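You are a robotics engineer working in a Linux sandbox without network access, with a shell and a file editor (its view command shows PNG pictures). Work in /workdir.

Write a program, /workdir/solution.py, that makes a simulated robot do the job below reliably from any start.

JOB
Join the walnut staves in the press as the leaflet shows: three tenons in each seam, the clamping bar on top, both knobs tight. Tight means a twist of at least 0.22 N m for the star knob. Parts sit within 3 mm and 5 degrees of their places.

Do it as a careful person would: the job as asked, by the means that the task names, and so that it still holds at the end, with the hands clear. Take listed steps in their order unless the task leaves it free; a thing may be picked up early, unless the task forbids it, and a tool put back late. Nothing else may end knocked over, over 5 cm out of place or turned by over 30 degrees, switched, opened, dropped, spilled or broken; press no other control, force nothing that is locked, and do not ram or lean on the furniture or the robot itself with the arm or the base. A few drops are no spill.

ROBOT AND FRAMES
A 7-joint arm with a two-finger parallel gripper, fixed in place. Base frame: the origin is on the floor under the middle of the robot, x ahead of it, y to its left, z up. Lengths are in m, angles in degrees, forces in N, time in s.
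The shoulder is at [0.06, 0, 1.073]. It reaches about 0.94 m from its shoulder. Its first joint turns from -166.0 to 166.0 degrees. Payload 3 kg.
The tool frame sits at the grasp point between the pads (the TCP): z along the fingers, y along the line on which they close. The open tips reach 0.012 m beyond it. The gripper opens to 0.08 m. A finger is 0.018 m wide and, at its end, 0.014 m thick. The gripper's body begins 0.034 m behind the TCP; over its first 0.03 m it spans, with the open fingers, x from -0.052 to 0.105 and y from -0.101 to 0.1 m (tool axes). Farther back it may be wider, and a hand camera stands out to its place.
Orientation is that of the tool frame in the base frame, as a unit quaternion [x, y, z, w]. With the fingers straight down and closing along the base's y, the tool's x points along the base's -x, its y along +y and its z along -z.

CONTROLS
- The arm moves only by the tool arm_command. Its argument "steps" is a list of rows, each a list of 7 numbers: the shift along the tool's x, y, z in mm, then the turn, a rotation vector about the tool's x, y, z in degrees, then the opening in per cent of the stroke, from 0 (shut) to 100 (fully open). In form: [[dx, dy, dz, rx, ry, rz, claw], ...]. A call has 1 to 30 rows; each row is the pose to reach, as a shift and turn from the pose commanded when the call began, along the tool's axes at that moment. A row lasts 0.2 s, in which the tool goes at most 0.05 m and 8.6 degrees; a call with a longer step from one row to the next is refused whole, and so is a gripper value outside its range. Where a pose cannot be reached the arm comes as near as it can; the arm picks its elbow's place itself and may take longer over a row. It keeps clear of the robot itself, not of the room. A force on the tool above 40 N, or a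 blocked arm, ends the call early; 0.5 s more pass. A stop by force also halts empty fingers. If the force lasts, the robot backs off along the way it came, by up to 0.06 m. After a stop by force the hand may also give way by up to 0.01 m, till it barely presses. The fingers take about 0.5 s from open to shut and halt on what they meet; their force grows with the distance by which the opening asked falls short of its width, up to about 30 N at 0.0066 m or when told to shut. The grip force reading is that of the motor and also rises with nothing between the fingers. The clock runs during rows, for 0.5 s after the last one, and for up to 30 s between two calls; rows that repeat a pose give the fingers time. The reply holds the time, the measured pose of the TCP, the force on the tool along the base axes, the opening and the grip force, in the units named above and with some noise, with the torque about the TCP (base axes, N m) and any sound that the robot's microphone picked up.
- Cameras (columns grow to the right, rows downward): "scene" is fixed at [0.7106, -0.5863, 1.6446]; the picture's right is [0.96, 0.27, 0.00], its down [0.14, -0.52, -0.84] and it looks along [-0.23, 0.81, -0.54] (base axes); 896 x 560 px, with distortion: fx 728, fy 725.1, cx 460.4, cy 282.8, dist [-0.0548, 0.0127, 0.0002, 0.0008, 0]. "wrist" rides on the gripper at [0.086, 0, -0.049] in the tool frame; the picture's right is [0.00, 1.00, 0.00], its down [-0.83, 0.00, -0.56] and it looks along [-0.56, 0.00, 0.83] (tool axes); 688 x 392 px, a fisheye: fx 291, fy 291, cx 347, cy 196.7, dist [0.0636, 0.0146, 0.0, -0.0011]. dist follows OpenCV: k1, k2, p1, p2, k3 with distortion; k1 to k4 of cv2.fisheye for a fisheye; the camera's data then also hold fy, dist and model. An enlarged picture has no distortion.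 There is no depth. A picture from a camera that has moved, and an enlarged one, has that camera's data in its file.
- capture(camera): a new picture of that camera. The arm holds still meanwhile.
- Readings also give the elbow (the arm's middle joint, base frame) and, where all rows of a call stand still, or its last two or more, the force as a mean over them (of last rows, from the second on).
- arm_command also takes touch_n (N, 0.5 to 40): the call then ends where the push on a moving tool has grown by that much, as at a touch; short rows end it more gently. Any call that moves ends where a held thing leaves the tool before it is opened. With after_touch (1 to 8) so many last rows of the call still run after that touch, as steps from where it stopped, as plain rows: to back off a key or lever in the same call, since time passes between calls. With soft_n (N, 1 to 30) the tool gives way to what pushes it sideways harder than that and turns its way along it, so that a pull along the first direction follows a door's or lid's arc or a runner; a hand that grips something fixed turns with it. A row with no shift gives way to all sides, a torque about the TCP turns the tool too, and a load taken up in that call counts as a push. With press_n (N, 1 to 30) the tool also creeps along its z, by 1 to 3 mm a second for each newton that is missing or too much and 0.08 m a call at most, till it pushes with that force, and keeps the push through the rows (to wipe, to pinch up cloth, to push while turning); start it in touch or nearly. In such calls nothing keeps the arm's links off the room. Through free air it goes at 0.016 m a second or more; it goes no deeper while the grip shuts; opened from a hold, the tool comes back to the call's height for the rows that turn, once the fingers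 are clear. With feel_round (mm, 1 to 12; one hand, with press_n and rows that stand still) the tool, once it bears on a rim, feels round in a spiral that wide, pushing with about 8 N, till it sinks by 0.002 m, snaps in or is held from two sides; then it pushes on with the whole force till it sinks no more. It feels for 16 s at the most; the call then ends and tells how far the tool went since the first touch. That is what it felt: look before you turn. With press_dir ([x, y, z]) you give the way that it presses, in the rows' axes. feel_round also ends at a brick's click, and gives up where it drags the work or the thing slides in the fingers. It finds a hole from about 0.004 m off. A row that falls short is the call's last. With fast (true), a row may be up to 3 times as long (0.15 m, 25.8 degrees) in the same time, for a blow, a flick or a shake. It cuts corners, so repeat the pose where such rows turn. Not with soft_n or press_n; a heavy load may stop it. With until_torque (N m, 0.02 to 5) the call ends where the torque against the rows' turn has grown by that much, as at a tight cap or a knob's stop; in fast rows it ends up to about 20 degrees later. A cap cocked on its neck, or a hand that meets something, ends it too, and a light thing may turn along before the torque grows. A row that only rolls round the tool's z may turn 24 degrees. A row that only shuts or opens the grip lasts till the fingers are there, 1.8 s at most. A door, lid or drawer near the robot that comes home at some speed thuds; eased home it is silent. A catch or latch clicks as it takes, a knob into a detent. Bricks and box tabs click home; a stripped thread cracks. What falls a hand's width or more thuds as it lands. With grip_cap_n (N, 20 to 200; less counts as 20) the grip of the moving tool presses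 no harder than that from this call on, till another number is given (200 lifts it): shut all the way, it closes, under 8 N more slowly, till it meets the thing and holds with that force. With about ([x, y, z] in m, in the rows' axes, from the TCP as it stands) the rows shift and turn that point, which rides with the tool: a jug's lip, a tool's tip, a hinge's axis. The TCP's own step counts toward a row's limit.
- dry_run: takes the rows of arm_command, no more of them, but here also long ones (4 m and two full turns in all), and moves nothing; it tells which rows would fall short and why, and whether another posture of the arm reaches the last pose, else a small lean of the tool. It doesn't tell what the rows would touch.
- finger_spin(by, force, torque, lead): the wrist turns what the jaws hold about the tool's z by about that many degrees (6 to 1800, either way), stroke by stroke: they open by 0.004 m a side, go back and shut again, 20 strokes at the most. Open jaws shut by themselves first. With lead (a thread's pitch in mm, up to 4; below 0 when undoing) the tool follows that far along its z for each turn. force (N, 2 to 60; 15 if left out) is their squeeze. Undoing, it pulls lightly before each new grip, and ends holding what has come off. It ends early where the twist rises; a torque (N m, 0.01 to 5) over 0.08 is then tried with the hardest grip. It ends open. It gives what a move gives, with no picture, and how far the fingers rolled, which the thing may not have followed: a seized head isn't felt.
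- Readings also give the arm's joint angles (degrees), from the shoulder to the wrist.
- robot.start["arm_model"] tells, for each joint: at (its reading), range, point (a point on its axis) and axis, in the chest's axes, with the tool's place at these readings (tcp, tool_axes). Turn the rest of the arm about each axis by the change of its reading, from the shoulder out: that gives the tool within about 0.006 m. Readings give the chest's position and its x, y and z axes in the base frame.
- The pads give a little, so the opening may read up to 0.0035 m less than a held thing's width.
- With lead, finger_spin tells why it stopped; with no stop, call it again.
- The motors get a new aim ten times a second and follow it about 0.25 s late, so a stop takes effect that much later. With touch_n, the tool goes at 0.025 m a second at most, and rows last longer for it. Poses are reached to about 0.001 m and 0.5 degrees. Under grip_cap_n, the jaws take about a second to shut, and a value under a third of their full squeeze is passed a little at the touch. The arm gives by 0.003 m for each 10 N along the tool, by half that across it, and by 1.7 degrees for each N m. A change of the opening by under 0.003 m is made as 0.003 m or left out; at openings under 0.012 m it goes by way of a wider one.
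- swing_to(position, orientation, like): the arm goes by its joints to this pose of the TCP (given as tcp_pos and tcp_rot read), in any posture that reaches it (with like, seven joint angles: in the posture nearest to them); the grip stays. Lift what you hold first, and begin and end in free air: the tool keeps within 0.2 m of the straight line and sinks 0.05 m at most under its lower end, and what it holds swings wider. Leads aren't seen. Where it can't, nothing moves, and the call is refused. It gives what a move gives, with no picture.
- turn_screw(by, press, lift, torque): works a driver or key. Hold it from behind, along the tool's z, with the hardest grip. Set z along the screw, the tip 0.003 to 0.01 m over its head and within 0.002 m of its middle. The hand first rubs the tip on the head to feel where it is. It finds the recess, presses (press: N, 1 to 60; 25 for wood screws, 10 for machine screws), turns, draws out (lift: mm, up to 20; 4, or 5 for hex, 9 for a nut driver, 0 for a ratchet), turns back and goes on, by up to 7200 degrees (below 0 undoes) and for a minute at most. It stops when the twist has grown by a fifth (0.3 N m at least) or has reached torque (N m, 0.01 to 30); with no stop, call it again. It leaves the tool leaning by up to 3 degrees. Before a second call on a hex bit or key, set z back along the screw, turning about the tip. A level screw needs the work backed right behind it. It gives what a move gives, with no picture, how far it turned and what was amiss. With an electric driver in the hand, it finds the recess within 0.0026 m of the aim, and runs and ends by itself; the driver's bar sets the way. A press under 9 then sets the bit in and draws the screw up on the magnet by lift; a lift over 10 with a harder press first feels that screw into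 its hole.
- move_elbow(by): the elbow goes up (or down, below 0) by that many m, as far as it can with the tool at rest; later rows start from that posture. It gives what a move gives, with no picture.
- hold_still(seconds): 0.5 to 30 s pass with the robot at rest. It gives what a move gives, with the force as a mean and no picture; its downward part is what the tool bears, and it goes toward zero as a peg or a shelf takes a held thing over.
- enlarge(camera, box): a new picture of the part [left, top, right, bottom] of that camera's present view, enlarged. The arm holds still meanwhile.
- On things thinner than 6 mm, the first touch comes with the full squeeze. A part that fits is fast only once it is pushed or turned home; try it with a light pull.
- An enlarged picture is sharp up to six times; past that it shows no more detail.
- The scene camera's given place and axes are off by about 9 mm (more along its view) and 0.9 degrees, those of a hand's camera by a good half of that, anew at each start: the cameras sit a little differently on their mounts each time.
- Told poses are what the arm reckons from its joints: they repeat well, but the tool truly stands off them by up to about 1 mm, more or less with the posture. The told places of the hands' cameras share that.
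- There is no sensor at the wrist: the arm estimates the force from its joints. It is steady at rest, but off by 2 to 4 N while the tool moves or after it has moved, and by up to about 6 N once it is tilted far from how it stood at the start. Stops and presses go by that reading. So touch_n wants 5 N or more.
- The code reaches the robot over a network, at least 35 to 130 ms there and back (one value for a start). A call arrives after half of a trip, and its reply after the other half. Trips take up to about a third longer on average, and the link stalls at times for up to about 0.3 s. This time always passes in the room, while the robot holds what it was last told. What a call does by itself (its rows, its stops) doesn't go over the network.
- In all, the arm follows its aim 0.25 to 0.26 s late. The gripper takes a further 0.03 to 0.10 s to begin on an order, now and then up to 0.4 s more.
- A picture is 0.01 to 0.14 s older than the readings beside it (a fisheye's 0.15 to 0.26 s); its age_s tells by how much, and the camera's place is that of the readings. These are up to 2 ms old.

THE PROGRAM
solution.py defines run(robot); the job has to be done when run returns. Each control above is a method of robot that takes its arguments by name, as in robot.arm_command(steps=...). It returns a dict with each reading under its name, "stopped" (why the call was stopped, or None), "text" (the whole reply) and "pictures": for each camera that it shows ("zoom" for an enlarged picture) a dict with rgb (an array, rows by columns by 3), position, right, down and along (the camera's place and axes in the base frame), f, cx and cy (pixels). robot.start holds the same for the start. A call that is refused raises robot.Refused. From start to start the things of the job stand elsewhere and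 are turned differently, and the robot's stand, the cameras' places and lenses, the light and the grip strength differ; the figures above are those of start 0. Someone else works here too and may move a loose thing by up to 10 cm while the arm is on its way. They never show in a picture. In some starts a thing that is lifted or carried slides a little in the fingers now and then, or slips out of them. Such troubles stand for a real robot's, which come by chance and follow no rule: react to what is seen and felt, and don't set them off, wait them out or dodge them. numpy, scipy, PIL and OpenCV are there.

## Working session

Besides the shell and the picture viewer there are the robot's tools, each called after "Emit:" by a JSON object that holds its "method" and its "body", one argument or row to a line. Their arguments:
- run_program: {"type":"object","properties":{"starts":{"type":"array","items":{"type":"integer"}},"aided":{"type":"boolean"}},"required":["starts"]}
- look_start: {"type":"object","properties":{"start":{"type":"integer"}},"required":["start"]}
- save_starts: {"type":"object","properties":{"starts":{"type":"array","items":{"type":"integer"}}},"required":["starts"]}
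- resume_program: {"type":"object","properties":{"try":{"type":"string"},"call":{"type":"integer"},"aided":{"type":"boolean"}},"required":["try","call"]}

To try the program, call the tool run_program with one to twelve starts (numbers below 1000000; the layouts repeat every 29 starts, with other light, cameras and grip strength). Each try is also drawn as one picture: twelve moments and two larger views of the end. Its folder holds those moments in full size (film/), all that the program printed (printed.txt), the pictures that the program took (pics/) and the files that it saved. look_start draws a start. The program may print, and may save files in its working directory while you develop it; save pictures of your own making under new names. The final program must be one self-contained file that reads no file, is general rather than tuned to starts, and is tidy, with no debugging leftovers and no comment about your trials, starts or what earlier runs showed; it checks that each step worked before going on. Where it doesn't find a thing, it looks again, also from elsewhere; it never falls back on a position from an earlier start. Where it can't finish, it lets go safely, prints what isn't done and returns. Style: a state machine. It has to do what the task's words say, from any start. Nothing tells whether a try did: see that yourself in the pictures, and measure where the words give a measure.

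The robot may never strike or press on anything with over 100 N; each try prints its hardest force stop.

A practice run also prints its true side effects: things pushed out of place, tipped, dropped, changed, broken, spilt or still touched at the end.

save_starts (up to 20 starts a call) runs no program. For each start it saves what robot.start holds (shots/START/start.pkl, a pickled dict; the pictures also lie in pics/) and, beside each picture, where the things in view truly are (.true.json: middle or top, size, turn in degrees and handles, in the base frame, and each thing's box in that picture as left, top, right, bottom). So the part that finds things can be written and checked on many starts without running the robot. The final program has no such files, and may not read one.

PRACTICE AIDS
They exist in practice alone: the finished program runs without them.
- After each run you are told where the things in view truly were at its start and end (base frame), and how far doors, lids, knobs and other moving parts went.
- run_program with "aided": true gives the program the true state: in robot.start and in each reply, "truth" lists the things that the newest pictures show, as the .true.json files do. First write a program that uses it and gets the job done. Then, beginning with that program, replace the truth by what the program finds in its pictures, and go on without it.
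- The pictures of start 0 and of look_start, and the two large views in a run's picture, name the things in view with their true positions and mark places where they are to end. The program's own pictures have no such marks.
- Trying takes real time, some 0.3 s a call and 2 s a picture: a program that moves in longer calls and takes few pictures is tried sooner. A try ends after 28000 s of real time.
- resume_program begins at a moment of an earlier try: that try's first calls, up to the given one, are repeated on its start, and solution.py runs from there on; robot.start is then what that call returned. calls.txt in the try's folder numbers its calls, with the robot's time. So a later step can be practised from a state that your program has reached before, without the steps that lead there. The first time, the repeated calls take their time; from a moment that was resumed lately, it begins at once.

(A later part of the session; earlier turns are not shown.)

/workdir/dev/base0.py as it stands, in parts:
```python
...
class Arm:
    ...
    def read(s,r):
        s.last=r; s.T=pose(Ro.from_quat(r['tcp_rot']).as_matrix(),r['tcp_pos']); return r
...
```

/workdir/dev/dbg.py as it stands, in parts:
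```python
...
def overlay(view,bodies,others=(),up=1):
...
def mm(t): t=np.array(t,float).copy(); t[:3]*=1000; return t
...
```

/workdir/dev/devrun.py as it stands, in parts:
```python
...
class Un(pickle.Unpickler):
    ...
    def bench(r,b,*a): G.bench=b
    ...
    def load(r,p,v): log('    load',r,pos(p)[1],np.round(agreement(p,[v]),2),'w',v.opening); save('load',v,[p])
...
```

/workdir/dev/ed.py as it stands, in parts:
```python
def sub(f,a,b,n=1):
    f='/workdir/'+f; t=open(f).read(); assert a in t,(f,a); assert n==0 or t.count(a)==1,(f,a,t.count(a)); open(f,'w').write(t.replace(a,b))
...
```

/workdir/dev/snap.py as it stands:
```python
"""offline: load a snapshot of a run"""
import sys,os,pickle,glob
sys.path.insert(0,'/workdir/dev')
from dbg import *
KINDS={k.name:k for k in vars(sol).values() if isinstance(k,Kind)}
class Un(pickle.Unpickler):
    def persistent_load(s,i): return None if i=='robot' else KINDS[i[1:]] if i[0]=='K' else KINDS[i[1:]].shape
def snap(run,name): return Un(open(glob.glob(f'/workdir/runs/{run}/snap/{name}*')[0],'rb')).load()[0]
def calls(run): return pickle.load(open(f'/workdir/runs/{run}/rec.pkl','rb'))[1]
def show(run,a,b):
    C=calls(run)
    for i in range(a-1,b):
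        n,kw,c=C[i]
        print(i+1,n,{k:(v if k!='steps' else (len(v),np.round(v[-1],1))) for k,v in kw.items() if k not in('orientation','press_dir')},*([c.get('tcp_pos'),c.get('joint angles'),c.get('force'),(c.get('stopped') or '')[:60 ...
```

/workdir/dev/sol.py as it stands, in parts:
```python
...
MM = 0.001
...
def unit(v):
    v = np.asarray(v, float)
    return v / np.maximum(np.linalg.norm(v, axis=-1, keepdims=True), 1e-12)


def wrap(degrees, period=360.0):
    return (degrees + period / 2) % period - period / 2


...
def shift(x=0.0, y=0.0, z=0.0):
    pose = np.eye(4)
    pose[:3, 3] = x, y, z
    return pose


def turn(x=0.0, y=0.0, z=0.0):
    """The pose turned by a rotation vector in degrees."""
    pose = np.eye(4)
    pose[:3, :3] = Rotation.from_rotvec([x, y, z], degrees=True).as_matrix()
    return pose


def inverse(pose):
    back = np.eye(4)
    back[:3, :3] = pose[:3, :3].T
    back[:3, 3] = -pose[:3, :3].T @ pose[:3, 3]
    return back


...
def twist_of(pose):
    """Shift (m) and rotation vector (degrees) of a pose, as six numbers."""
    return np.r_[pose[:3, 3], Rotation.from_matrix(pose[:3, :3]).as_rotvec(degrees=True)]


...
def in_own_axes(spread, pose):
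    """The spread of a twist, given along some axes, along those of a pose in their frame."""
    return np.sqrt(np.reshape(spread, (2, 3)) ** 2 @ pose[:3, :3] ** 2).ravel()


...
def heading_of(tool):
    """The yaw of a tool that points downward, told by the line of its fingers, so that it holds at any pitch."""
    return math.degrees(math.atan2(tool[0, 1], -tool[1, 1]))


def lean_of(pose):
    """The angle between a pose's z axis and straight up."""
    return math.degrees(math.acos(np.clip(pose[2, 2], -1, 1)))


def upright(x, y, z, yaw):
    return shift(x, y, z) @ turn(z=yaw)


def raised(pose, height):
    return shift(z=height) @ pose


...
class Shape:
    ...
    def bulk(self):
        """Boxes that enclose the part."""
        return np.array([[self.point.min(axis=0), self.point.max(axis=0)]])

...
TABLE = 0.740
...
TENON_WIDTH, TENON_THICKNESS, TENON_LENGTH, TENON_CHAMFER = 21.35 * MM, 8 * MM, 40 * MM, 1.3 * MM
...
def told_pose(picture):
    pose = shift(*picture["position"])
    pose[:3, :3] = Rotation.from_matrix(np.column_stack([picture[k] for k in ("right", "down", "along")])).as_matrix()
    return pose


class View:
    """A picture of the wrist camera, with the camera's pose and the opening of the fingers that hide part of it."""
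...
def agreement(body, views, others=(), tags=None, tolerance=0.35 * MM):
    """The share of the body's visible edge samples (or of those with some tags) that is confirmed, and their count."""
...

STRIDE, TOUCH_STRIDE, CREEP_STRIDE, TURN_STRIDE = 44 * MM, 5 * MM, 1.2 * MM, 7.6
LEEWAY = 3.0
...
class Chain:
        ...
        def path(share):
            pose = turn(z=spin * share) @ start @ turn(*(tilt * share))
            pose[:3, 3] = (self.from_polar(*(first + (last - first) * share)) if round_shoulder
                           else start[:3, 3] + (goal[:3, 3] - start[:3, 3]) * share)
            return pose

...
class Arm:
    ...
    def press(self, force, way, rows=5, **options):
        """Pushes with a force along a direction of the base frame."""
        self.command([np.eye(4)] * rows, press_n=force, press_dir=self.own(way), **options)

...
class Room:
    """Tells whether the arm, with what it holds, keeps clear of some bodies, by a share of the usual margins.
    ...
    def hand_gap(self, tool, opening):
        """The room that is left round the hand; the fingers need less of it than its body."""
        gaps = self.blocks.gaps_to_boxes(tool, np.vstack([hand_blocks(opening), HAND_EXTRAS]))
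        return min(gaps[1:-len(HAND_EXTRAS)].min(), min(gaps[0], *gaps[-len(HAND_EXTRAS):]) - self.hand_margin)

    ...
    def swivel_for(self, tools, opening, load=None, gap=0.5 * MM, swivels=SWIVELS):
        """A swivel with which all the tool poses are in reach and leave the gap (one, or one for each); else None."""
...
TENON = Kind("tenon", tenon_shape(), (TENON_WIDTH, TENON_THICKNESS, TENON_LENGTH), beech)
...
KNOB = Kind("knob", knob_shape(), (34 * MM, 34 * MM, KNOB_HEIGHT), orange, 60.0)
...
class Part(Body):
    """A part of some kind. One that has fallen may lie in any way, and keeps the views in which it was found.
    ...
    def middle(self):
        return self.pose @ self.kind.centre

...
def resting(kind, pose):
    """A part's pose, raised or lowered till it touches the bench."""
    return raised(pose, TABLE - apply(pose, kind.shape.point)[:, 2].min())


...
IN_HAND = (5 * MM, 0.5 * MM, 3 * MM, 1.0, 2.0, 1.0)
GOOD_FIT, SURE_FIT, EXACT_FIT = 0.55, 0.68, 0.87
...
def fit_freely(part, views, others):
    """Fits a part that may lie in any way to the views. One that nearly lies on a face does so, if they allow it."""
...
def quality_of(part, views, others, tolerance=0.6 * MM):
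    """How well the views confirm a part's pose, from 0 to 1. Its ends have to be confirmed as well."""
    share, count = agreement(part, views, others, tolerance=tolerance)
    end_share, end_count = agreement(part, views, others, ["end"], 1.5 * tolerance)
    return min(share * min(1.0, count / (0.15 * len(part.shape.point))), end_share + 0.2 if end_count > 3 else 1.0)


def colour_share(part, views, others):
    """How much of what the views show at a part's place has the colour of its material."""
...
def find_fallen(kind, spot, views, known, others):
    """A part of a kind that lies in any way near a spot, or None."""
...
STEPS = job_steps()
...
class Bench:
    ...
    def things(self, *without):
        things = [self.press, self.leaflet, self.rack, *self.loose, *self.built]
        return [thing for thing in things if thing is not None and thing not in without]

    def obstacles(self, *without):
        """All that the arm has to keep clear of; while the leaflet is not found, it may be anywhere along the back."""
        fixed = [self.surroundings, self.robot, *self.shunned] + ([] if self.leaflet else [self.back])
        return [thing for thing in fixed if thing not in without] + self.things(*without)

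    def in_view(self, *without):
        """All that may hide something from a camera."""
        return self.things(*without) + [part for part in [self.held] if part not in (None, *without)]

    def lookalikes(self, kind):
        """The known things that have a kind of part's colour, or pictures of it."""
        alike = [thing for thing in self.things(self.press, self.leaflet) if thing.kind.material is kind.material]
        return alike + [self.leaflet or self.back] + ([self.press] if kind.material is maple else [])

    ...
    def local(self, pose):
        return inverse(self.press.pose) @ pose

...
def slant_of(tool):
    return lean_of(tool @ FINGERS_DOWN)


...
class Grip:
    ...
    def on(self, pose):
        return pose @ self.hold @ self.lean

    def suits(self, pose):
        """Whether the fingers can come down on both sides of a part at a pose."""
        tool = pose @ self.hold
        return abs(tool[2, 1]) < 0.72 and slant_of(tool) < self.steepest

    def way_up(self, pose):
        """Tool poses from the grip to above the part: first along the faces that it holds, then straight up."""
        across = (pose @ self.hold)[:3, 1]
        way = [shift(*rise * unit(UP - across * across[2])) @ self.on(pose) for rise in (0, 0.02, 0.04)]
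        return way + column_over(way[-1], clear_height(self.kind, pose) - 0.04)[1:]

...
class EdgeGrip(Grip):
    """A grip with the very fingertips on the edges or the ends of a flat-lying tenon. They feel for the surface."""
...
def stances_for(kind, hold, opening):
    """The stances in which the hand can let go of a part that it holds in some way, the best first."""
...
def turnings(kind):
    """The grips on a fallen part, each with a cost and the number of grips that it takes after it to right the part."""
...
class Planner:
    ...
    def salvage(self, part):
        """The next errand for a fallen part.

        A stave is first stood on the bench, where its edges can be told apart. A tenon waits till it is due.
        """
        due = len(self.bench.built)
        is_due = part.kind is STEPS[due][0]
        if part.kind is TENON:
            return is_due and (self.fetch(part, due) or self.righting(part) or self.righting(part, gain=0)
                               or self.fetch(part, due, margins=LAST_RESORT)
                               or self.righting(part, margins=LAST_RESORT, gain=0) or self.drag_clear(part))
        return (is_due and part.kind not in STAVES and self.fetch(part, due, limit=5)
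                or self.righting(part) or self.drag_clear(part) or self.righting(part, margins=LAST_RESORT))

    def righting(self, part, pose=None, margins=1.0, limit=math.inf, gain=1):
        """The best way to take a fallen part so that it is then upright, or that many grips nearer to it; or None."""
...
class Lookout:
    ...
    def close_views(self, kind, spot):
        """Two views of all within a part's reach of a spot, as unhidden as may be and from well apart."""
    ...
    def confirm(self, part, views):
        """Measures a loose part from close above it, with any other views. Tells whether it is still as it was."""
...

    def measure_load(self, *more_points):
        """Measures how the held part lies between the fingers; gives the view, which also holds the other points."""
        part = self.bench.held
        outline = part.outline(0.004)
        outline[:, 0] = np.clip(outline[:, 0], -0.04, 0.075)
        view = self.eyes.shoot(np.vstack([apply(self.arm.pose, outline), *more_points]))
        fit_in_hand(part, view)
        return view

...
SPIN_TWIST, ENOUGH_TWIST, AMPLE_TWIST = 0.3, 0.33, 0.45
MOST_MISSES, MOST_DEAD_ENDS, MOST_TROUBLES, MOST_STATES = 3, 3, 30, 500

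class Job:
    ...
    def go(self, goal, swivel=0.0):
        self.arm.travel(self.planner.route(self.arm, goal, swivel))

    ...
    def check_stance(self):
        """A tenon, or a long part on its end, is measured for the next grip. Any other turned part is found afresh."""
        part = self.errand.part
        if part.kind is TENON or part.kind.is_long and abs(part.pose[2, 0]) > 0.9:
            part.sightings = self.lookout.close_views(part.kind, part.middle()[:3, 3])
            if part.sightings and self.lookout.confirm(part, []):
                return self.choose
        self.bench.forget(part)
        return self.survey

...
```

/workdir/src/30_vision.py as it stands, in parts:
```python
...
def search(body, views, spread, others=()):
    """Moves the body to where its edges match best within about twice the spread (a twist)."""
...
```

```bash
cd /workdir && cat > dev/t_right.py <<'EOF'
from snap import *
import time
job = snap('046_start192', '292_choose')
pl, b = job.planner, job.bench
part = [p for p in b.loose if p.sightings][0]
print('measured', np.round(mm(twist_of(b.local(part.pose))), 1), 'z', part.pose[2, 3], 'resting z', resting(TENON, part.pose)[2, 3], 'lean', lean_of(part.pose))
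print('press z', b.press.pose[2, 3], 'surroundings', b.surroundings.shape.bulk[:3], b.surroundings.pose[2, 3])
def show(e): return e and (round(slant_of(e.grip.on(e.part.pose))), e.grip.cost, e.swivel)
for dz in (-0.5, 0, 0.3, 0.6, 1, 1.5):
    t = time.time(); e = pl.righting(part, raised(part.pose, dz * MM)); print(dz, show(e), round(time.time() - t, 1))
print('rest', show(pl.righting(part, resting(TENON, part.pose))))
room = Room(pl.chain, b.obstacles(part))
pose = resting(TENON, part.pose)
for grip, cost, left in turnings(TENON):
    if left == 0 and grip.suits(pose) and grip.opening > 0.033:
        tool = grip.on(pose)
        print(round(slant_of(tool)), round(heading_of(tool)), 'risk', round(grip.risk, 2), 'cost', round(cost, 2), 'gap', round(room.hand_gap(tool, grip.opening) / MM, 1), 'swivel', room.swivel_for(grip.way_up(pose), grip.opening), 'stance', [(round(c,1), round(slant_of(s @ grip.hold))) for c, s, _ in stances_for(TENON, grip.hold, grip.opening)[:1]], np.round(mm(grip.hold[:3,3]),1))
EOF
PYTHONPATH=dev python3 dev/t_right.py; grep -n "def fit_freely" -A22 src/*.py; grep -n "def find_fallen" -A40 src/55_find.py
```

```text
src/60_bench.py:97:def fit_freely(part, views, others):
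src/60_bench.py-98-    """Fits a part that may lie in any way to the views. One that nearly lies on a face does so, if they allow it."""
src/60_bench.py-99-    turning = math.degrees(1 * MM / part.shape.radius)
src/60_bench.py-100-    search(part, views, (1 * MM,) * 3 + (turning,) * 3, others)
src/60_bench.py-101-    refine({part: (part.pose.copy(), (3 * MM,) * 3 + (5.0,) * 3)}, views, others)
src/60_bench.py-102-    axis = max(np.vstack([part.pose.T[:3, :3], -part.pose.T[:3, :3]]), key=lambda axis: axis[2])
src/60_bench.py-103-    if axis[2] > 0.95:
src/60_bench.py-104-        middle = shift(*part.middle()[:3, 3])
src/60_bench.py-105-        level = Part(part.kind, middle @ turn(*np.degrees(np.cross(axis, UP))) @ inverse(middle) @ part.pose)
src/60_bench.py-106-        refine({level: (level.pose.copy(), in_own_axes((3 * MM,) * 3 + (0.08, 0.08, 5.0), level.pose))}, views, others)
src/60_bench.py-107-        if quality_of(level, views, others) > quality_of(part, views, others) - 0.05:
src/60_bench.py-108-            part.pose = level.pose
src/60_bench.py-109-
src/60_bench.py-110-
src/60_bench.py-111-def fit_in_hand(part, view):
src/60_bench.py-112-    """Fits a held part, which may have slid between the pads, to a view.
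src/60_bench.py-113-
src/60_bench.py-114-    A long part lies flat against the pads. Where the view shows neither an end nor a mortise of it, the grip is
src/60_bench.py-115-    taken to be where it was along it.
src/60_bench.py-116-    """
src/60_bench.py-117-    before, trials = part.pose, []
src/60_bench.py-118-    rocking = 7.0 if part.kind is KNOB else 0.3
src/60_bench.py-119-    for drops in ((0, 4, 8, -4), (12, 16, 20, 24, 28, -8, -12, -16, -20)):Traceback (most recent call last):
  File "/workdir/dev/t_right.py", line 1, in <module>
    from snap import *
  File "/workdir/dev/snap.py", line 4, in <module>
    from dbg import *
  File "/workdir/dev/dbg.py", line 1, in <module>
    import numpy as np, cv2, pickle, sys
ModuleNotFoundError: No module named 'cv2'
```

```bash
cd /workdir && python3 dev/t_right.py; grep -n "def find_fallen" -A40 src/*.py | cut -d- -f3- 
```

```text
measured [  60.3 -138.8  -14.8   69.2  -69.5  -69.4] z 0.7433035978401008 resting z 0.7440000142614983 lean 90.01334512955381
press z 0.7581195350662481 surroundings [[[-1.5   -0.27  -0.5  ]
  [ 0.62   0.6   -0.018]]

 [[-1.5   -0.27  -0.5  ]
  [-0.68   0.6    0.05 ]]

 [[-1.5    0.35  -0.5  ]
  [ 1.5    0.6    1.5  ]]] 0.758
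-0.5 None 0.4
0 None 0.0
0.3 None 0.0
0.6 (22, 1.0, 0.0) 0.0
1 (22, 1.0, 0.0) 0.0
1.5 (22, 1.0, 0.0) 0.0
rest (22, 1.0, 0.0)
22 -90 risk 1.0 cost 4.89 gap 0.8 swivel 0.0 stance [(3.9, 68)] [  0.   13.  -31.2]
22 90 risk 1.0 cost 4.89 gap 1.2 swivel None stance [(3.9, 68)] [-0.  13.  -8.8]
src/60_bench.py:219:def find_fallen(kind, spot, views, known, others):
    """A part of a kind that lies in any way near a spot, or None."""
    poses = list(poses_by_silhouette(kind, spot, views, known))
    if not kind.is_long:
        poses += poses_at_rest(kind, spot, views, others)
    if kind not in REVERSIBLE:
        poses += [pose @ kind.turned_over for pose in poses]
    parts = [Part(kind, right_way_up(kind, pose), views) for pose in poses]
    for part in parts:
        fit_freely(part, views, others)
    parts = [part for part in parts
             if quality_of(part, views, others) > SURE_FIT and colour_share(part, views, others) > 0.5]
    return max(parts, key=lambda part: quality_of(part, views, others, 0.3 * MM), default=None)


def brightness(view, points):
    return sample(view.contrast_image(0.7), view.pixels(points))[..., 0]


def mortise_darkness(stave, views, others):
    """How much darker than the wood a stave's top is at the places of mortises (as a logarithm)."""
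    places = MORTISE_PITCH * np.arange(-1, 2)[:, None] + np.array([0, 4, -4, 25, -25]) * MM
    points = apply(stave.pose, places[..., None] * [1, 0, 0])
    steps = []
    for view in views:
        light = brightness(view, points)
        seen = view.sees(points.reshape(-1, 3) + 1 * MM * UP, others).reshape(places.shape).all(axis=1)
        steps += list((light[:, 3:].mean(axis=1) - light[:, :3].mean(axis=1))[seen])
    return float(np.median(steps)) if steps else math.nan


def tick_points(stave, lower):
    """Sample points across the places of a stave's six upper or lower chalk ticks: tick, height, offset."""
    side, place, height, offset = np.meshgrid((1, -1), (-1, 0, 1), np.linspace(3, 10, 8), np.linspace(-4, 4, 41),
                                              indexing="ij")
    points = np.stack([place * MORTISE_PITCH + offset * MM, side * STAVE_THICKNESS / 2,
                       height * MM - STAVE_HEIGHT if lower else -height * MM], axis=-1)
    return apply(stave.pose, points.reshape(6, 8, 41, 3))


def tick_ratios(stave, view, others):
```

```bash
cd /workdir && cat src/50_eyes.py; grep -n "_FIT" src/*.py | grep " = " | head; grep -n "def agreement" -A22 src/30_vision.py; grep -n "def quality_of" -A6 src/*.py; grep -n "def close_views" -A16 src/75_look.py;  grep -n "def look_at" -A26 src/75_look.py; sed -n 119,150p src/60_bench.py; grep -n "class View" -A22 src/30_vision.py
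```

```text
# ---------------------------------------------------------------- the wrist camera

WRIST_CAMERA_AT = (0.086, 0.0, -0.049)
WRIST_CAMERA_SLANT = 34.2
SHARPEST_ZOOM = 6.0


class Eyes:
    """Takes enlarged pictures of given places, with the arm at rest."""

    def __init__(self, robot, arm):
        self.robot, self.arm = robot, arm
        picture = robot.start["pictures"]["wrist"]
        in_tool = inverse(arm.pose) @ told_pose(picture)
        in_tool[:3, 3] = WRIST_CAMERA_AT
        self.lens, self.mount = Lens(picture), Mount(in_tool)

    def shoot(self, points, margin=3.0):
        """An enlarged picture that holds those of the points that the camera has in view."""
        lens = self.lens
        pixels = lens.project(apply(inverse(self.arm.pose @ self.mount.pose), points))
        pixels = pixels[lens.inside(pixels, -20)]
        if not len(pixels):
            raise Trouble("the place is outside the camera's view")
        low, high = np.maximum(pixels.min(axis=0) - margin, 0), np.minimum(pixels.max(axis=0) + margin, lens.size)
        half = np.maximum((high - low) / 2, lens.size / SHARPEST_ZOOM / 2)
        middle = np.clip((low + high) / 2, half, lens.size - half)
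        box = [int(round(value)) for value in (*(middle - half), *(middle + half))]
        picture = self.robot.enlarge(camera="wrist", box=box)["pictures"]["zoom"]
        return View(picture, self.mount, self.arm.pose, self.arm.width)

    def facing(self, target, distance, yaw, slant=WRIST_CAMERA_SLANT):
        """The tool pose from which the camera looks at a target, slanted from straight down."""
        tool = turn(z=yaw) @ FINGERS_DOWN @ turn(y=WRIST_CAMERA_SLANT - slant)
        camera = tool @ self.mount.pose
        tool[:3, 3] = target - distance * camera[:3, 2] - camera[:3, 3]
        return tool


def box_points(pose, half):
    """The corners, edge middles and face middles of a box about a pose."""
    return apply(pose, np.array(list(itertools.product((-1, 0, 1), repeat=3))) * half)
src/60_bench.py:81:GOOD_FIT, SURE_FIT, EXACT_FIT = 0.55, 0.68, 0.87
src/75_look.py:252:            confirmed = agreement(part, views, others, tolerance=1.2 * MM)[0] > GOOD_FIT
src/75_look.py:254:            confirmed = fit_standing(part, views, others, doubt=3 * MM) > (EXACT_FIT if part.kind is KNOB else SURE_FIT)
273:def agreement(body, views, others=(), tags=None, tolerance=0.35 * MM):
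274-    """The share of the body's visible edge samples (or of those with some tags) that is confirmed, and their count."""
275-    good = total = count = 0
276-    for scan in scan_all([body], views, others, 1.5 * MM):
277-        weight = scan.weight * (True if tags is None else np.isin(body.shape.tag[scan.index], tags))
278-        good += weight @ scan.matched(tolerance)
279-        total += weight.sum()
280-        count += np.count_nonzero(weight)
281-    return good / max(total, 1e-9), count
282-
283-
284-def evidence(body, view, tolerance=0.15 * MM):
285-    """Visible edge samples that lie exactly on strong edges of a view count for the body, the others against it."""
286-    total = 0.0
287-    for scan in scan_all([body], [view], (), 1 * MM):
288-        width = np.maximum(0.7, tolerance * scan.scale)
289-        offset, strength = scan.nearest(np.zeros(scan.count), width)
290-        total += scan.weight @ (strength * np.exp(-0.5 * (offset / width) ** 2) - 0.4) / math.sqrt(scan.weight.sum())
291-    return total
292-
293-
294-def lock_on(view, body):
295-    """Gives the view the slack with which the body appears where the picture shows it; tells whether that worked."""
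src/60_bench.py:138:def quality_of(part, views, others, tolerance=0.6 * MM):
src/60_bench.py-139-    """How well the views confirm a part's pose, from 0 to 1. Its ends have to be confirmed as well."""
src/60_bench.py-140-    share, count = agreement(part, views, others, tolerance=tolerance)
src/60_bench.py-141-    end_share, end_count = agreement(part, views, others, ["end"], 1.5 * tolerance)
src/60_bench.py-142-    return min(share * min(1.0, count / (0.15 * len(part.shape.point))), end_share + 0.2 if end_count > 3 else 1.0)
src/60_bench.py-143-
src/60_bench.py-144-
211:    def close_views(self, kind, spot):
212-        """Two views of all within a part's reach of a spot, as unhidden as may be and from well apart."""
213-        reach = kind.shape.radius + 0.015
214-        blocks = [(thing.pose, thing.shape.solids) for thing in self.bench.things()]
215-        about = box_points(shift(*spot), (reach / 3, reach / 3, 0.004))
216-        yaws = self.outward(spot, 0, 40, -40, 80, -80, 120, -120, 180)
217-        stations = list(self.stations(spot, reach + np.array([0.16, 0.28]), yaws, (30, 15)))
218-        eyes = [(tool @ self.eyes.mount.pose)[:3, 3] for tool in stations]
219-        cost = [behind_blocks(eye, about, blocks).mean() + np.linalg.norm(eye - spot) for eye in eyes]
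220-
221-        def pair_cost(pair):
222-            apart = np.linalg.norm(unit(eyes[pair[0]] - spot) - unit(eyes[pair[1]] - spot))
223-            return cost[pair[0]] + cost[pair[1]] - min(apart, 0.65)
224-
225-        pair = min(itertools.combinations(range(len(stations)), 2), key=pair_cost, default=())
226-        height = min(spot[2] - TABLE, kind.length / 2)
227-        half = np.array([math.sqrt(reach ** 2 - height ** 2)] * 2 + [height + 0.035])
195:    def look_at(self, kind, spot):
196-        """Looks for a part that lies in any way near a spot; tells whether it has been found."""
197-        bench, views = self.bench, self.close_views(kind, spot)
198-        part = len(views) == 2 and find_fallen(kind, spot, views, bench.lookalikes(kind), bench.in_view())
199-        if not part or bench.is_inside_press(part.middle()[:3, 3]):
200-            return False
201-        if kind in STAVES and any(stands_on_bench(kind, pose) for pose in (part.pose, part.pose @ kind.turned_over)):
202-            part = Part(LAST_STAVE, upright(*part.middle()[:2, 3], TABLE + STAVE_HEIGHT, yaw_of(part.pose)))
203-            bench.loose.append(part)
204-            self.sort_staves([part], views)
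205-            return True
206-        if kind is BAR and stands_on_bench(kind, part.pose):
207-            part.sightings = ()
208-        (bench.built if bench.has_dropped_home(part) else bench.loose).append(part)
209-        return True
210-
211-    def close_views(self, kind, spot):
212-        """Two views of all within a part's reach of a spot, as unhidden as may be and from well apart."""
213-        reach = kind.shape.radius + 0.015
214-        blocks = [(thing.pose, thing.shape.solids) for thing in self.bench.things()]
215-        about = box_points(shift(*spot), (reach / 3, reach / 3, 0.004))
216-        yaws = self.outward(spot, 0, 40, -40, 80, -80, 120, -120, 180)
217-        stations = list(self.stations(spot, reach + np.array([0.16, 0.28]), yaws, (30, 15)))
218-        eyes = [(tool @ self.eyes.mount.pose)[:3, 3] for tool in stations]
219-        cost = [behind_blocks(eye, about, blocks).mean() + np.linalg.norm(eye - spot) for eye in eyes]
220-
221-        def pair_cost(pair):
    for drops in ((0, 4, 8, -4), (12, 16, 20, 24, 28, -8, -12, -16, -20)):
        for along, drop, swing in itertools.product(both_ways(6, 12), drops, both_ways(8, 16, 24)):
            part.pose = shift(along * MM, 0, drop * MM) @ turn(y=swing) @ before
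            search(part, [view], in_own_axes((2 * MM, 0.3 * MM, 1.5 * MM, rocking, 2.5, rocking), part.pose))
            refine({part: (part.pose.copy(), in_own_axes(IN_HAND, part.pose))}, [view])
            if part.kind.is_long and agreement(part, [view], tags=["end", "mortise"])[1] < 8:
                part.pose = part.pose @ shift(inverse(part.pose)[0, 3] - inverse(before)[0, 3])
            trials.append((evidence(part, view) - 0.03 * np.linalg.norm((part.pose - before)[:3, 3]) / MM, part.pose))
        part.pose = max(trials, key=lambda trial: trial[0])[1]
        share, count = agreement(part, [view])
        if share > 0.9 and count > FEWEST_IN_HAND:
            break
    part.in_doubt = share < 0.75 or count <= FEWEST_IN_HAND
    if part.in_doubt:
        part.pose = before
    if part.kind.is_long:
        part.pose = part.pose @ turn(x=wrap(math.degrees(math.atan2(part.pose[1, 2], part.pose[1, 1])), 90))


def quality_of(part, views, others, tolerance=0.6 * MM):
    """How well the views confirm a part's pose, from 0 to 1. Its ends have to be confirmed as well."""
    share, count = agreement(part, views, others, tolerance=tolerance)
    end_share, end_count = agreement(part, views, others, ["end"], 1.5 * tolerance)
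    return min(share * min(1.0, count / (0.15 * len(part.shape.point))), end_share + 0.2 if end_count > 3 else 1.0)


def colour_share(part, views, others):
    """How much of what the views show at a part's place has the colour of its material."""
    size = np.array([part.kind.length, part.kind.width, part.kind.height])
    points = np.vstack([box_points(part.middle(), size * inset) for inset in (0.2, 0.35)])
    colours = [sample(colour_image(view, part.kind.material), view.pixels(points[None]))[0] for view in views]
    shares = np.concatenate([colour[view.sees(points, others)] for colour, view in zip(colours, views)])
51:class View:
52-    """A picture of the wrist camera, with the camera's pose and the opening of the fingers that hide part of it."""
53-
54-    def __init__(self, picture, mount, tool, opening):
55-        self.rgb, self.lens = picture["rgb"], Lens(picture)
56-        self.mount, self.opening = mount, opening
57-        tool = tool.copy()
58-        tool[:3, :3] = told_pose(picture)[:3, :3] @ mount.in_tool[:3, :3].T
59-        self.told, self.slack = tool @ mount.in_tool, np.eye(4)
60-        self.images = {}
61-
62-    @property
63-    def pose(self):
64-        return self.told @ self.slack @ self.mount.error
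65-
66-    def pixels(self, points):
67-        return self.lens.project(apply(inverse(self.pose), points))
68-
69-    def scale(self, point):
70-        """Pixels to the metre at a point."""
71-        return self.lens.focal[0] / apply(inverse(self.pose), point)[2]
72-
73-    def surface_at(self, pixel, bodies):
```

```bash
cd /workdir && cp -r src dev/src_v10 && grep -n "^IN_HAND\|^FEWEST" src/*.py; grep -n "def told_pose" -A6 src/30_vision.py; grep -n "^class Lens" -A14 src/30_vision.py; python3 - <<'EOF'
import re, glob, collections
vals = collections.defaultdict(list)
for f in glob.glob('runs/0[2-4]*/log.txt'):
    L = open(f).read().splitlines(); last = None
    for i, l in enumerate(L):
        m = re.search(r'errand (\w+) (.*?) (Face|Edge|TipG) at .* lean(\d+) ', l)
        if m: last = m
        m2 = re.search(r'confirm (True|False) .* ([\d.]+)$', l)
        if m2 and last and (int(last[4]) > 20 or last[1] == 'turn') and ('tenon' in last[2] or 'knob' in last[2]):
            nxt = ' '.join(L[i+1:i+6])
            vals[last[2], m2[1]].append((float(m2[2]), f.split('/')[1], l.split()[0], 'missed' in nxt))
for k, v in vals.items():
    v.sort(); print(k, len(v), [x for x in v[:10]])
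EOF
```

```text
src/60_bench.py:80:IN_HAND = (5 * MM, 0.5 * MM, 3 * MM, 1.0, 2.0, 1.0)
src/60_bench.py:82:FEWEST_IN_HAND = 35
45:def told_pose(picture):
46-    pose = shift(*picture["position"])
47-    pose[:3, :3] = Rotation.from_matrix(np.column_stack([picture[k] for k in ("right", "down", "along")])).as_matrix()
48-    return pose
49-
50-
51-class View:
9:class Lens:
10-    """A camera's projection, as told in a picture's data."""
11-
12-    def __init__(self, picture):
13-        self.focal = np.array([picture["f"], picture.get("fy", picture["f"])], float)
14-        self.centre = np.array([picture["cx"], picture["cy"]], float)
15-        self.fisheye = picture["dist"] if picture.get("model") == "fisheye" else None
16-        self.size = np.array(picture["rgb"].shape[1::-1], float)
17-
18-    def project(self, points):
19-        """Pixels of points in the camera's frame; what is behind the camera lands far outside."""
20-        depth = points[..., 2:]
21-        flat = points[..., :2] / np.maximum(depth, 1e-4)
22-        if self.fisheye is not None:
23-            radius = np.maximum(np.linalg.norm(flat, axis=-1, keepdims=True), 1e-9)
('tenon', 'True') 177 [(0.47, '030_start12', '[497', False), (0.66, '030_start8', '[242', False), (0.67, '030_start8', '[567', False), (0.71, '030_start16', '[629', False), (0.73, '027_start102', '[241', False), (0.73, '030_start15', '[579', True), (0.73, '030_start7', '[591', False), (0.74, '029_start8', '[531', False), (0.75, '029_start8', '[228', False), (0.75, '030_start16', '[664', False)]
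('knob', 'True') 2 [(0.98, '042_start160', '[610', False), (1.0, '027_start106', '[650', False)]
('tenon', 'False') 1 [(0.4, '030_start12', '[437', False)]
```

```bash
cd /workdir && cat > dev/t_roll.py <<'EOF'
from snap import *
import json
job = snap('046_start192', '292_choose'); mount = job.eyes.mount
def view_of(run, n, opening):
    d = json.load(open(f'runs/{run}/pics/{n}_zoom.json')); d['rgb'] = cv2.imread(f'runs/{run}/pics/{n}_zoom.png')[..., ::-1].copy()
    tool = told_pose(d) @ inverse(mount.in_tool)
    return View(d, mount, tool, opening), tool
import inspect
src = inspect.getsource(sol.fit_in_hand)
variant = src.replace('rocking = 7.0 if part.kind is KNOB else 0.3', 'rocking = 7.0').replace('def fit_in_hand', 'def fit_rock').replace('in_own_axes(IN_HAND,', 'in_own_axes((5 * MM, 0.5 * MM, 3 * MM, 4.0, 2.0, 4.0),')
exec(variant, vars(sol))
grips = [g for g, c, left in turnings(TENON) if left == 0]
print({(round(slant_of(g.hold @ np.eye(4))), tuple(np.round(mm(g.hold[:3, 3]), 1))) for g in grips})
tiles = []
for n in (402, 411, 611, 614, 617, 629, 800, 857, 860, 884, 352, 327):
    v, tool = view_of('044_start192', n, 0.0203 if n != 327 else 0.0388)
    if n in (352, 327): g = EdgeGrip(0, 0 if n == 352 else 90, 0, 0, 0.007)
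    else: g = [g for g in grips if abs(g.hold[2, 3] + 0.0312) < 1e-3 and g.hold[1, 3] > 0][0]
    row = []
    for fit in (sol.fit_in_hand, sol.fit_rock):
        p = Part(TENON, inverse(g.hold)); p.held = True
        fit(p, v)
        print(n, fit.__name__, np.round(mm(twist_of(g.hold @ p.pose)), 1), np.round(agreement(p, [v]), 2), p.in_doubt)
        row.append(cv2.resize(overlay(v, [p], []), (250, 220)))
    tiles.append(np.vstack(row))
cv2.imwrite('/tmp/o.png', np.vstack([np.hstack(tiles[:6]), np.hstack(tiles[6:])]))
EOF
python3 dev/t_roll.py
```

```text
{(112, (np.float64(0.0), np.float64(13.0), np.float64(-31.2))), (112, (np.float64(-0.0), np.float64(-13.0), np.float64(-31.2))), (68, (np.float64(-0.0), np.float64(13.0), np.float64(-8.8))), (68, (np.float64(-0.0), np.float64(-13.0), np.float64(-8.8)))}
402 fit_in_hand [0. 0. 0. 0. 0. 0.] [ 0.7 90. ] True
402 fit_rock [  0.2  -0.2  -1.1  -0.1   0.4 -10. ] [ 1. 98.] False
411 fit_in_hand [0. 0. 0. 0. 0. 0.] [ 0.52 60.  ] True
411 fit_rock [  0.1   0.   -2.2  -0.1   0.3 -10.2] [ 1. 66.] False
611 fit_in_hand [-0.3  2.4 -3.6 -1.8  0.3  1. ] [ 0.93 98.  ] False
611 fit_rock [ 0.2  0.8 -1.2 -1.6  0.7 10.8] [  0.97 101.  ] False
614 fit_in_hand [-0.3  9.7 -2.9 14.4 -0.2  0.3] [ 0.76 46.  ] False
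614 fit_rock [ 0.2  0.8 -1.  -1.6  0.6 11. ] [  0.99 100.  ] False
617 fit_in_hand [0. 0. 0. 0. 0. 0.] [ 0.56 72.  ] True
617 fit_rock [ -0.8   6.3  -1.8 -10.8   0.2  14.8] [ 1. 69.] False
629 fit_in_hand [0. 0. 0. 0. 0. 0.] [ 0.7 60. ] True
629 fit_rock [ -0.7   6.3  -1.8 -10.6   0.2  15. ] [ 1. 61.] False
800 fit_in_hand [-0.2  1.  -0.1  0.   0.   0.8] [ 0.94 86.  ] False
800 fit_rock [-0.1  1.1 -1.1  0.2  0.   1. ] [ 1. 85.] False
857 fit_in_hand [ 0.3  0.2  0.2 -1.5  0.9  0.4] [  0.83 103.  ] False
857 fit_rock [  1.    0.9   0.4  -0.4   1.7 -14.3] [ 0.98 87.  ] False
860 fit_in_hand [0. 0. 0. 0. 0. 0.] [ 0.56 90.  ] True
860 fit_rock [  0.9   0.9   0.2  -0.3   1.6 -14.3] [ 0.99 87.  ] False
884 fit_in_hand [  0.1   3.1 -12.4   8.9  -0.    0.8] [ 0.86 72.  ] False
884 fit_rock [-0.1  0.  -3.4 -0.1 -0.  10.2] [ 1. 91.] False
352 fit_in_hand [-0.1  1.5 -1.8  0.6 -0.4  0.6] [  0.98 101.  ] False
352 fit_rock [-0.1  1.5 -1.9  0.6 -0.3  0.8] [  0.98 101.  ] False
327 fit_in_hand [-0.4  1.  -0.   0.1  0.2  1.7] [ 0.98 84.  ] False
327 fit_rock [-0.2  1.   0.  -0.3 -0.4  0.5] [ 0.98 84.  ] False
```

View /tmp/o.png

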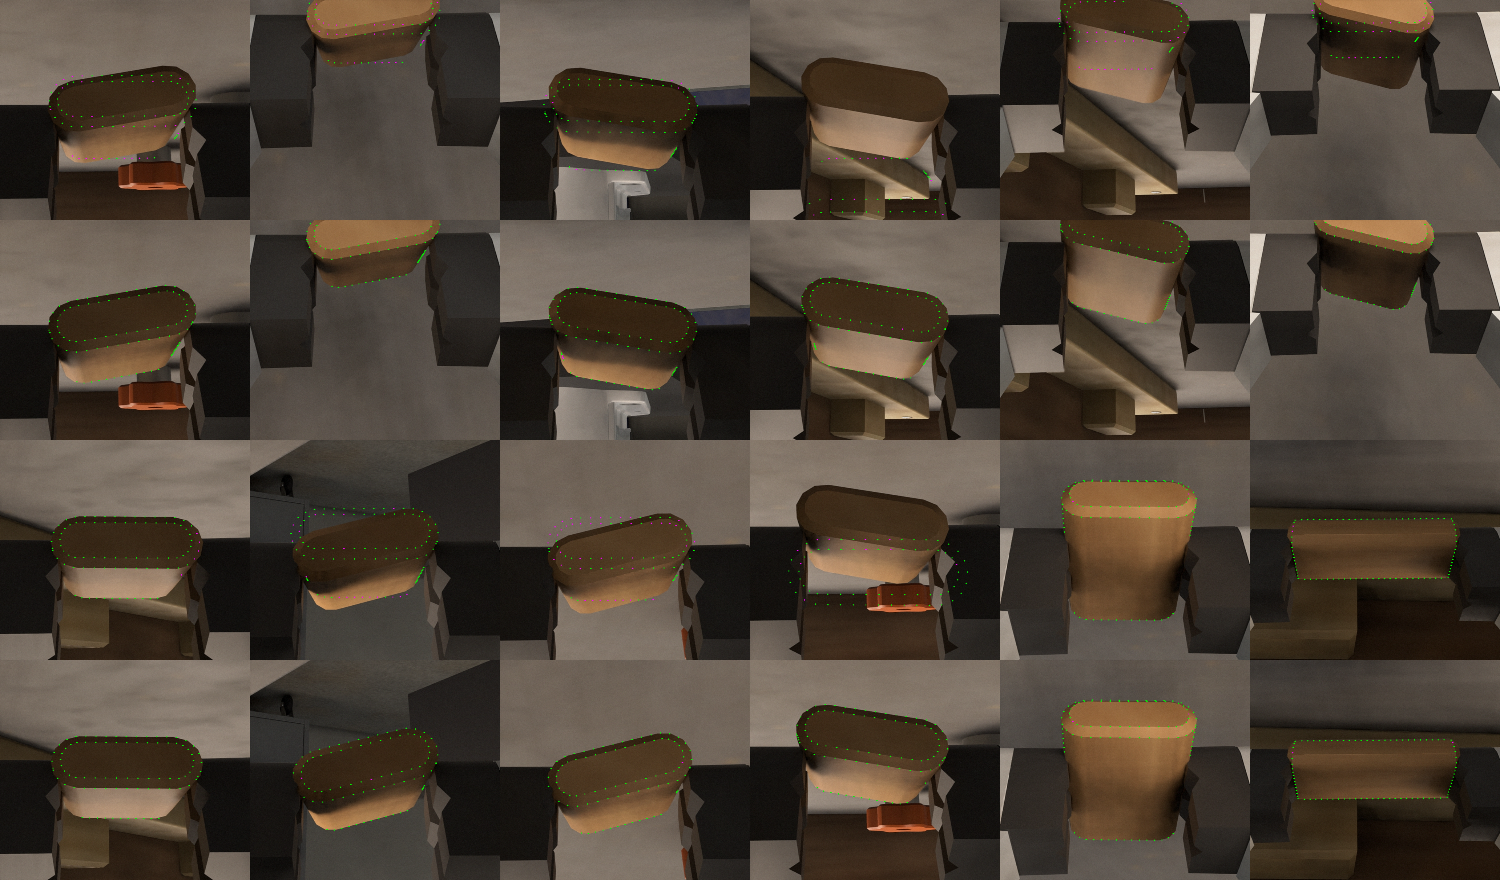

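```bash
cd /workdir && python3 - <<'EOF'
import re, glob
for f in sorted(glob.glob('runs/0[2-4]*/log.txt')):
    if int(f.split('/')[1][:3]) < 27: continue
    L = open(f).read().replace('np.float64', '').splitlines(); tenon = False
    for i, l in enumerate(L):
        if ' errand ' in l: tenon = 'turn tenon' in l; e = l
        if tenon and re.search(r'deliver turn .* lean 0 ', l):
            out = []
            for k in L[i + 1:i + 60]:
                if ' load ' in k: out.append(re.sub(r'\s+', ' ', k.split('None')[1].split('w')[0]))
                if 'touch' in k: out.append('z' + re.sub(r'\s+', ' ', k.split('touch')[1].split('F')[0]))
                if 'TROUBLE' in k: out.append(k.split('TROUBLE')[1][:50]); break
                if ' errand ' in k: out.append(' '.join(k.split()[3:6]) + ' ' + (re.search(r'lean\d+', k) or [''])[0]); break
            print(f.split('/')[1], l.split()[0], re.search(r'slant\d+', e)[0], re.search(r'slant \d+', l)[0], *out)
EOF
```

```text
Traceback (most recent call last):
  File "<stdin>", line 10, in <module>
IndexError: list index out of range
```

```bash
cd /workdir && cat > dev/t_stand.py <<'EOF'
import re, glob, sys
for f in sorted(glob.glob('runs/0[2-9]*/log.txt')):
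    if int(f.split('/')[1][:3]) < int(sys.argv[1]): continue
    L = open(f).read().replace('np.float64', '').splitlines(); tenon = False
    for i, l in enumerate(L):
        if ' errand ' in l: tenon = 'turn tenon' in l; e = l
        if tenon and re.search(r'deliver turn .* lean 0 ', l):
            out = []
            for k in L[i + 1:i + 60]:
                if ' load ' in k: out.append(re.sub(r'\s+', ' ', k.split(' load ')[1].replace('None', '').split('w')[0]))
                if 'touch [' in k: out.append('z' + re.sub(r'\s+', ' ', k.split('touch')[1].split('F')[0])[:18])
                if 'TROUBLE' in k: out.append(k.split('TROUBLE')[1][:50]); break
                if ' errand ' in k: out.append(' '.join(k.split()[3:6]) + ' ' + (re.search(r'lean\d+', k) or [''])[0]); break
            print(f.split('/')[1], l.split()[0], re.search(r'slant\d+', e)[0], re.search(r'slant \d+', l)[0], *out)
EOF
python3 dev/t_stand.py 27
```

```text
029_start10 [418 slant23 slant 67 True [ 0.04 -1.58 0.96 -0.58 -0.35 6.4 ] [ 0.96 84. ]  z [ 0.2 0.6 0.1 0.3 drag tenon TipG lean90
029_start11 [260 slant23 slant 67 True [ 0.34 2.94 2.84 -0.25 0.23 -2.25] [ 1. 92.]  z [ 0.9 0.3 -0.6 -0 seat tenon Face lean0
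029_start7 [503 slant23 slant 66 True [-0.02 -1.79 1.03 0.71 -0.25 -0.41] [ 1. 85.]  z [-0. 0.7 -0.2 -0. turn tenon Edge lean90
030_start12 [533 slant22 slant 68 True [ 0.15 1.73 -0.56 -0.38 -0.33 0.55] [ 0.96 95. ]  z [-0.1 -0.1 -0.1 - seat tenon Face lean0
030_start12 [687 slant22 slant 68 True [ 0.13 1.6 2.25 -0.08 -0.28 0.01] [ 0.93 95. ]  z [ 0.2 0.6 -0.8 -0 seat tenon Face lean0
030_start14 [151 slant22 slant 68 True [0.33 1.24 0.89 0.37 0.25 7.51] [ 0.96 101. ]  z [-0. -0.1 -0. 0.2 seat tenon Face lean0
030_start16 [668 slant22 slant 68 True [ 0.07 2.07 1.95 -0.44 0.08 1.31] [ 0.99 85. ]  z [-0.1 0.2 -0.2 0. seat tenon Face lean0
030_start29 [437 slant22 slant 68 True [-0.09 1.88 0.82 -0.3 -0.21 0.85] [ 1. 94.]  z [-0.1 0.1 0.1 -0. seat tenon Face lean0
030_start6 [202 slant22 slant 68 True [ 0.27 2.53 1.99 -0.1 -0.48 -0.97] [ 0.97 86. ]  z [-0. -0.5 -0. 0.  seat tenon Face lean0
030_start6 [744 slant22 slant 68 False [ 0.14 2.64 2.2 -0.29 -0.18 1.08] [ 0.6 87. ]  z [ 0.4 0.6 0.8 0.2 seat tenon Face lean0
043_start179 [241 slant22 slant 68  [-0.12 1.11 -0.08 0.01 -0.41 -5.63] [ 0.97 96. ]  z [ 0.3 0.3 0. -0.1 seat tenon Face lean0
046_start192 [473 slant22 slant 68  [-0.71 -0.34 -0.04 0.17 0.11 0.17] [ 0.54 89. ]  z [ 0.2 0.9 0.3 -0. seat tenon Face lean0
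```

```bash
cd /workdir && cat > dev/t_conf.py <<'EOF'
from snap import *
import json
job = snap('046_start192', '292_choose'); mount = job.eyes.mount; b = job.bench
def view_of(run, n, opening):
    d = json.load(open(f'runs/{run}/pics/{n}_zoom.json')); d['rgb'] = cv2.imread(f'runs/{run}/pics/{n}_zoom.png')[..., ::-1].copy()
    tool = told_pose(d) @ inverse(mount.in_tool)
    return View(d, mount, tool, opening)
def centre_ray(v):
    px = v.lens.size / 2; d = v.pose[:3, :3] @ unit(np.r_[(px - v.lens.centre) / v.lens.focal, 1]); return v.pose[:3, 3], d
others = [t for t in b.things() if getattr(t, 'kind', None) is not TENON]
tiles = []
for ns in ((422, 425, 426, 431), (640, 643, 644, 647)):
    vs = [view_of('044_start192', n, 0.034) for n in ns]
    o, d = centre_ray(vs[2]); spot = o + d * (TABLE + 0.02 - o[2]) / d[2]
    true = find_fallen(TENON, spot, vs[:2], b.lookalikes(TENON), others)
    print(ns, np.round(mm(twist_of(b.local(shift(*spot)))))[:3], true and (np.round(mm(twist_of(b.local(true.middle()))), 1), round(lean_of(true.pose))))
    for yaw in range(0, 180, 15):
        p = Part(TENON, upright(*spot[:2], TABLE + TENON_LENGTH, yaw), vs[:2])
        fit_freely(p, vs[:3], others)
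        print('  ', yaw, round(lean_of(p.pose)), np.round(agreement(p, vs[2:3], others, tolerance=1.2 * MM), 2), round(quality_of(p, vs[2:3], others), 2), round(quality_of(p, vs[:3], others), 2), round(colour_share(p, vs[:3], others), 2), '| next', np.round(agreement(p, vs[3:], others, tolerance=1.2 * MM), 2))
    if true:
        fit_freely(true, vs[:3], others); print('   true', round(quality_of(true, vs[2:3], others), 2), round(quality_of(true, vs[:3], others), 2), round(colour_share(true, vs[:3], others), 2))
EOF
python3 dev/t_conf.py
```

```text
(422, 425, 426, 431) [ 109. -140.    2.] (array([ 128.5, -137.8,  -14.1,   74.2,  -61.1,  -61. ]), 90)
   0 0 [  0.87 138.  ] 0.8 0.52 0.74 | next [  0.66 126.  ]
   15 0 [  0.78 138.  ] 0.68 0.46 0.72 | next [  0.61 135.  ]
   30 0 [  0.77 139.  ] 0.71 0.51 0.77 | next [  0.7 136. ]
   45 0 [  0.67 139.  ] 0.63 0.43 0.72 | next [  0.66 135.  ]
   60 0 [  0.7 138. ] 0.56 0.36 0.72 | next [  0.55 136.  ]
   75 0 [  0.57 138.  ] 0.42 0.3 0.69 | next [  0.58 127.  ]
   90 0 [  0.59 130.  ] 0.35 0.25 0.7 | next [  0.61 127.  ]
   105 0 [  0.6 139. ] 0.48 0.34 0.71 | next [  0.63 125.  ]
   120 0 [  0.71 139.  ] 0.55 0.36 0.71 | next [  0.67 135.  ]
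   135 0 [  0.76 139.  ] 0.61 0.43 0.73 | next [  0.71 136.  ]
   150 0 [  0.75 138.  ] 0.59 0.42 0.68 | next [  0.68 135.  ]
   165 0 [  0.81 138.  ] 0.67 0.43 0.72 | next [  0.68 135.  ]
   true 0.81 0.78 1.0
(640, 643, 644, 647) [ 172. -149.    2.] (array([ 160.2, -139.6,  -13.4,  -59. ,   89.3,  -95.2]), 90)
   0 0 [  0.75 139.  ] 0.54 0.39 0.67 | next [  0.87 135.  ]
   15 0 [  0.73 139.  ] 0.5 0.41 0.77 | next [  0.8 135. ]
   30 0 [  0.61 139.  ] 0.47 0.39 0.69 | next [  0.82 136.  ]
   45 0 [  0.71 138.  ] 0.54 0.39 0.71 | next [  0.8 130. ]
   60 0 [  0.7 138. ] 0.54 0.4 0.74 | next [  0.83 126.  ]
   75 0 [  0.71 139.  ] 0.56 0.43 0.64 | next [  0.85 127.  ]
   90 0 [  0.77 139.  ] 0.57 0.43 0.67 | next [  0.87 126.  ]
   105 0 [  0.64 130.  ] 0.54 0.39 0.53 | next [  0.87 135.  ]
   120 0 [  0.57 138.  ] 0.41 0.34 0.65 | next [  0.83 135.  ]
   135 0 [  0.66 139.  ] 0.45 0.35 0.73 | next [  0.84 135.  ]
   150 0 [  0.68 139.  ] 0.47 0.38 0.73 | next [  0.83 134.  ]
   165 0 [  0.68 138.  ] 0.47 0.33 0.67 | next [  0.82 127.  ]
   true 1.0 0.9 1.0
```

```bash
cd /workdir && cat dev/ed.py && cat > /tmp/e.py <<'EOF'
import sys; sys.path.insert(0, 'dev')
from ed import *
sub('src/60_bench.py', '''    A long part lies flat against the pads. Where the view shows neither an end nor a mortise of it, the grip is
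    taken to be where it was along it.
    """
    before, trials = part.pose, []
    rocking = 7.0 if part.kind is KNOB else 0.3
''', '''    A long part lies flat against the pads. Where the view shows neither an end nor a mortise of it, the grip is
    taken to be where it was along it. A tenon may roll on its round edges, which does not matter once it is let go.
    """
    before, trials = part.pose, []
    rolls = part.kind is TENON and abs(before[1, 0]) > 0.7
    rocking = 7.0 if part.kind is KNOB or rolls else 0.3
''')
sub('src/60_bench.py', '''        part.pose = part.pose @ turn(x=wrap(math.degrees(math.atan2(part.pose[1, 2], part.pose[1, 1])), 90))
''', '''        part.pose = part.pose @ turn(x=wrap(math.degrees(math.atan2(part.pose[1, 2], part.pose[1, 1])), 90))
    if rolls:
        part.pose = part.pose @ turn(z=wrap(math.degrees(math.atan2(part.pose[1, 1], part.pose[1, 0])), 180))
''')
sub('src/70_plan.py', '''        is_due = part.kind is STEPS[due][0]
''', '''        is_due = part.kind is STEPS[due][0]
        part.pose = max(part.pose, resting(part.kind, part.pose), key=lambda pose: pose[2, 3])
''')
sub('src/70_plan.py', '''        """The next errand for a fallen part.
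''', '''        """The next errand for a fallen part, which cannot lie lower than the bench's top.
''')
sub('src/75_look.py', '''    def measure_load(self, *more_points):''', '''    def measure_stance(self, part):
        """Measures a part that has just been set down; tells whether it has kept its stance."""
        part.sightings = self.close_views(part.kind, part.middle()[:3, 3])
        return (part.sightings and self.confirm(part, [])
                and (part.kind.is_long or quality_of(part, part.sightings, self.bench.in_view(part)) > SURE_FIT))

    def measure_load(self, *more_points):''')
sub('src/80_job.py', '''        if part.kind is TENON or part.kind.is_long and abs(part.pose[2, 0]) > 0.9:
            part.sightings = self.lookout.close_views(part.kind, part.middle()[:3, 3])
            if part.sightings and self.lookout.confirm(part, []):
                return self.choose
''', '''        on_end = part.kind.is_long and abs(part.pose[2, 0]) > 0.9
        if (part.kind is TENON or on_end) and self.lookout.measure_stance(part):
            return self.choose
''')
sub('src/40_arm.py', '5 * MM, 1.2 * MM, 7.6', '5 * MM, 0.6 * MM, 7.6')
sub('src/80_job.py', '3, 3, 30, 500', '3, 3, 30, 700')
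EOF
python3 /tmp/e.py && ./build.sh && sed -i 's/^exec(variant.*/pass/; s/for fit in (sol.fit_in_hand, sol.fit_rock)/for fit in (sol.fit_in_hand,)/' dev/t_roll.py && python3 dev/t_roll.py | tail -12; awk 'length>120' dev/sol.py
```

```text
def sub(f,a,b,n=1):
    f='/workdir/'+f; t=open(f).read(); assert a in t,(f,a); assert n==0 or t.count(a)==1,(f,a,t.count(a)); open(f,'w').write(t.replace(a,b))
def cut(f,a,b,new=''):
    """replace from the start of a up to (not including) b; b=None -> end"""
    f='/workdir/'+f; t=open(f).read(); i=t.index(a); j=len(t) if b is None else t.index(b,i+1); open(f,'w').write(t[:i]+new+t[j:])
402 fit_in_hand [ 0.2 -0.2 -1.1 -0.1  0.4 -0. ] [ 0.75 91.  ] False
411 fit_in_hand [ 0.1 -0.  -1.9 -0.1  0.3 -0. ] [ 0.5 58. ] False
611 fit_in_hand [ 0.2  0.8 -1.1 -1.6  0.5 -0. ] [ 0.76 98.  ] False
614 fit_in_hand [ 0.2  0.8 -1.  -1.7  0.4 -0. ] [ 0.74 99.  ] False
617 fit_in_hand [ -0.8   6.3  -1.9 -10.6  -1.2   0.1] [ 0.61 67.  ] False
629 fit_in_hand [ -0.7   6.3  -1.8 -10.5  -1.2   0.1] [ 0.56 62.  ] False
800 fit_in_hand [-0.1  1.1 -1.1  0.2  0.   0. ] [ 0.99 85.  ] False
857 fit_in_hand [ 0.9  0.9  0.3 -0.2  1.6 -0. ] [ 0.71 83.  ] False
860 fit_in_hand [ 0.8  1.   0.3 -0.2  1.3 -0. ] [ 0.61 83.  ] False
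884 fit_in_hand [ 0.5  0.1 -3.2 -0.3  0.9 -0. ] [ 0.63 92.  ] False
352 fit_in_hand [-0.2  1.5 -1.9  0.7 -0.3 -0. ] [  0.99 101.  ] False
327 fit_in_hand [-0.4  1.  -0.   0.1  0.2  1.7] [ 0.98 84.  ] False
```

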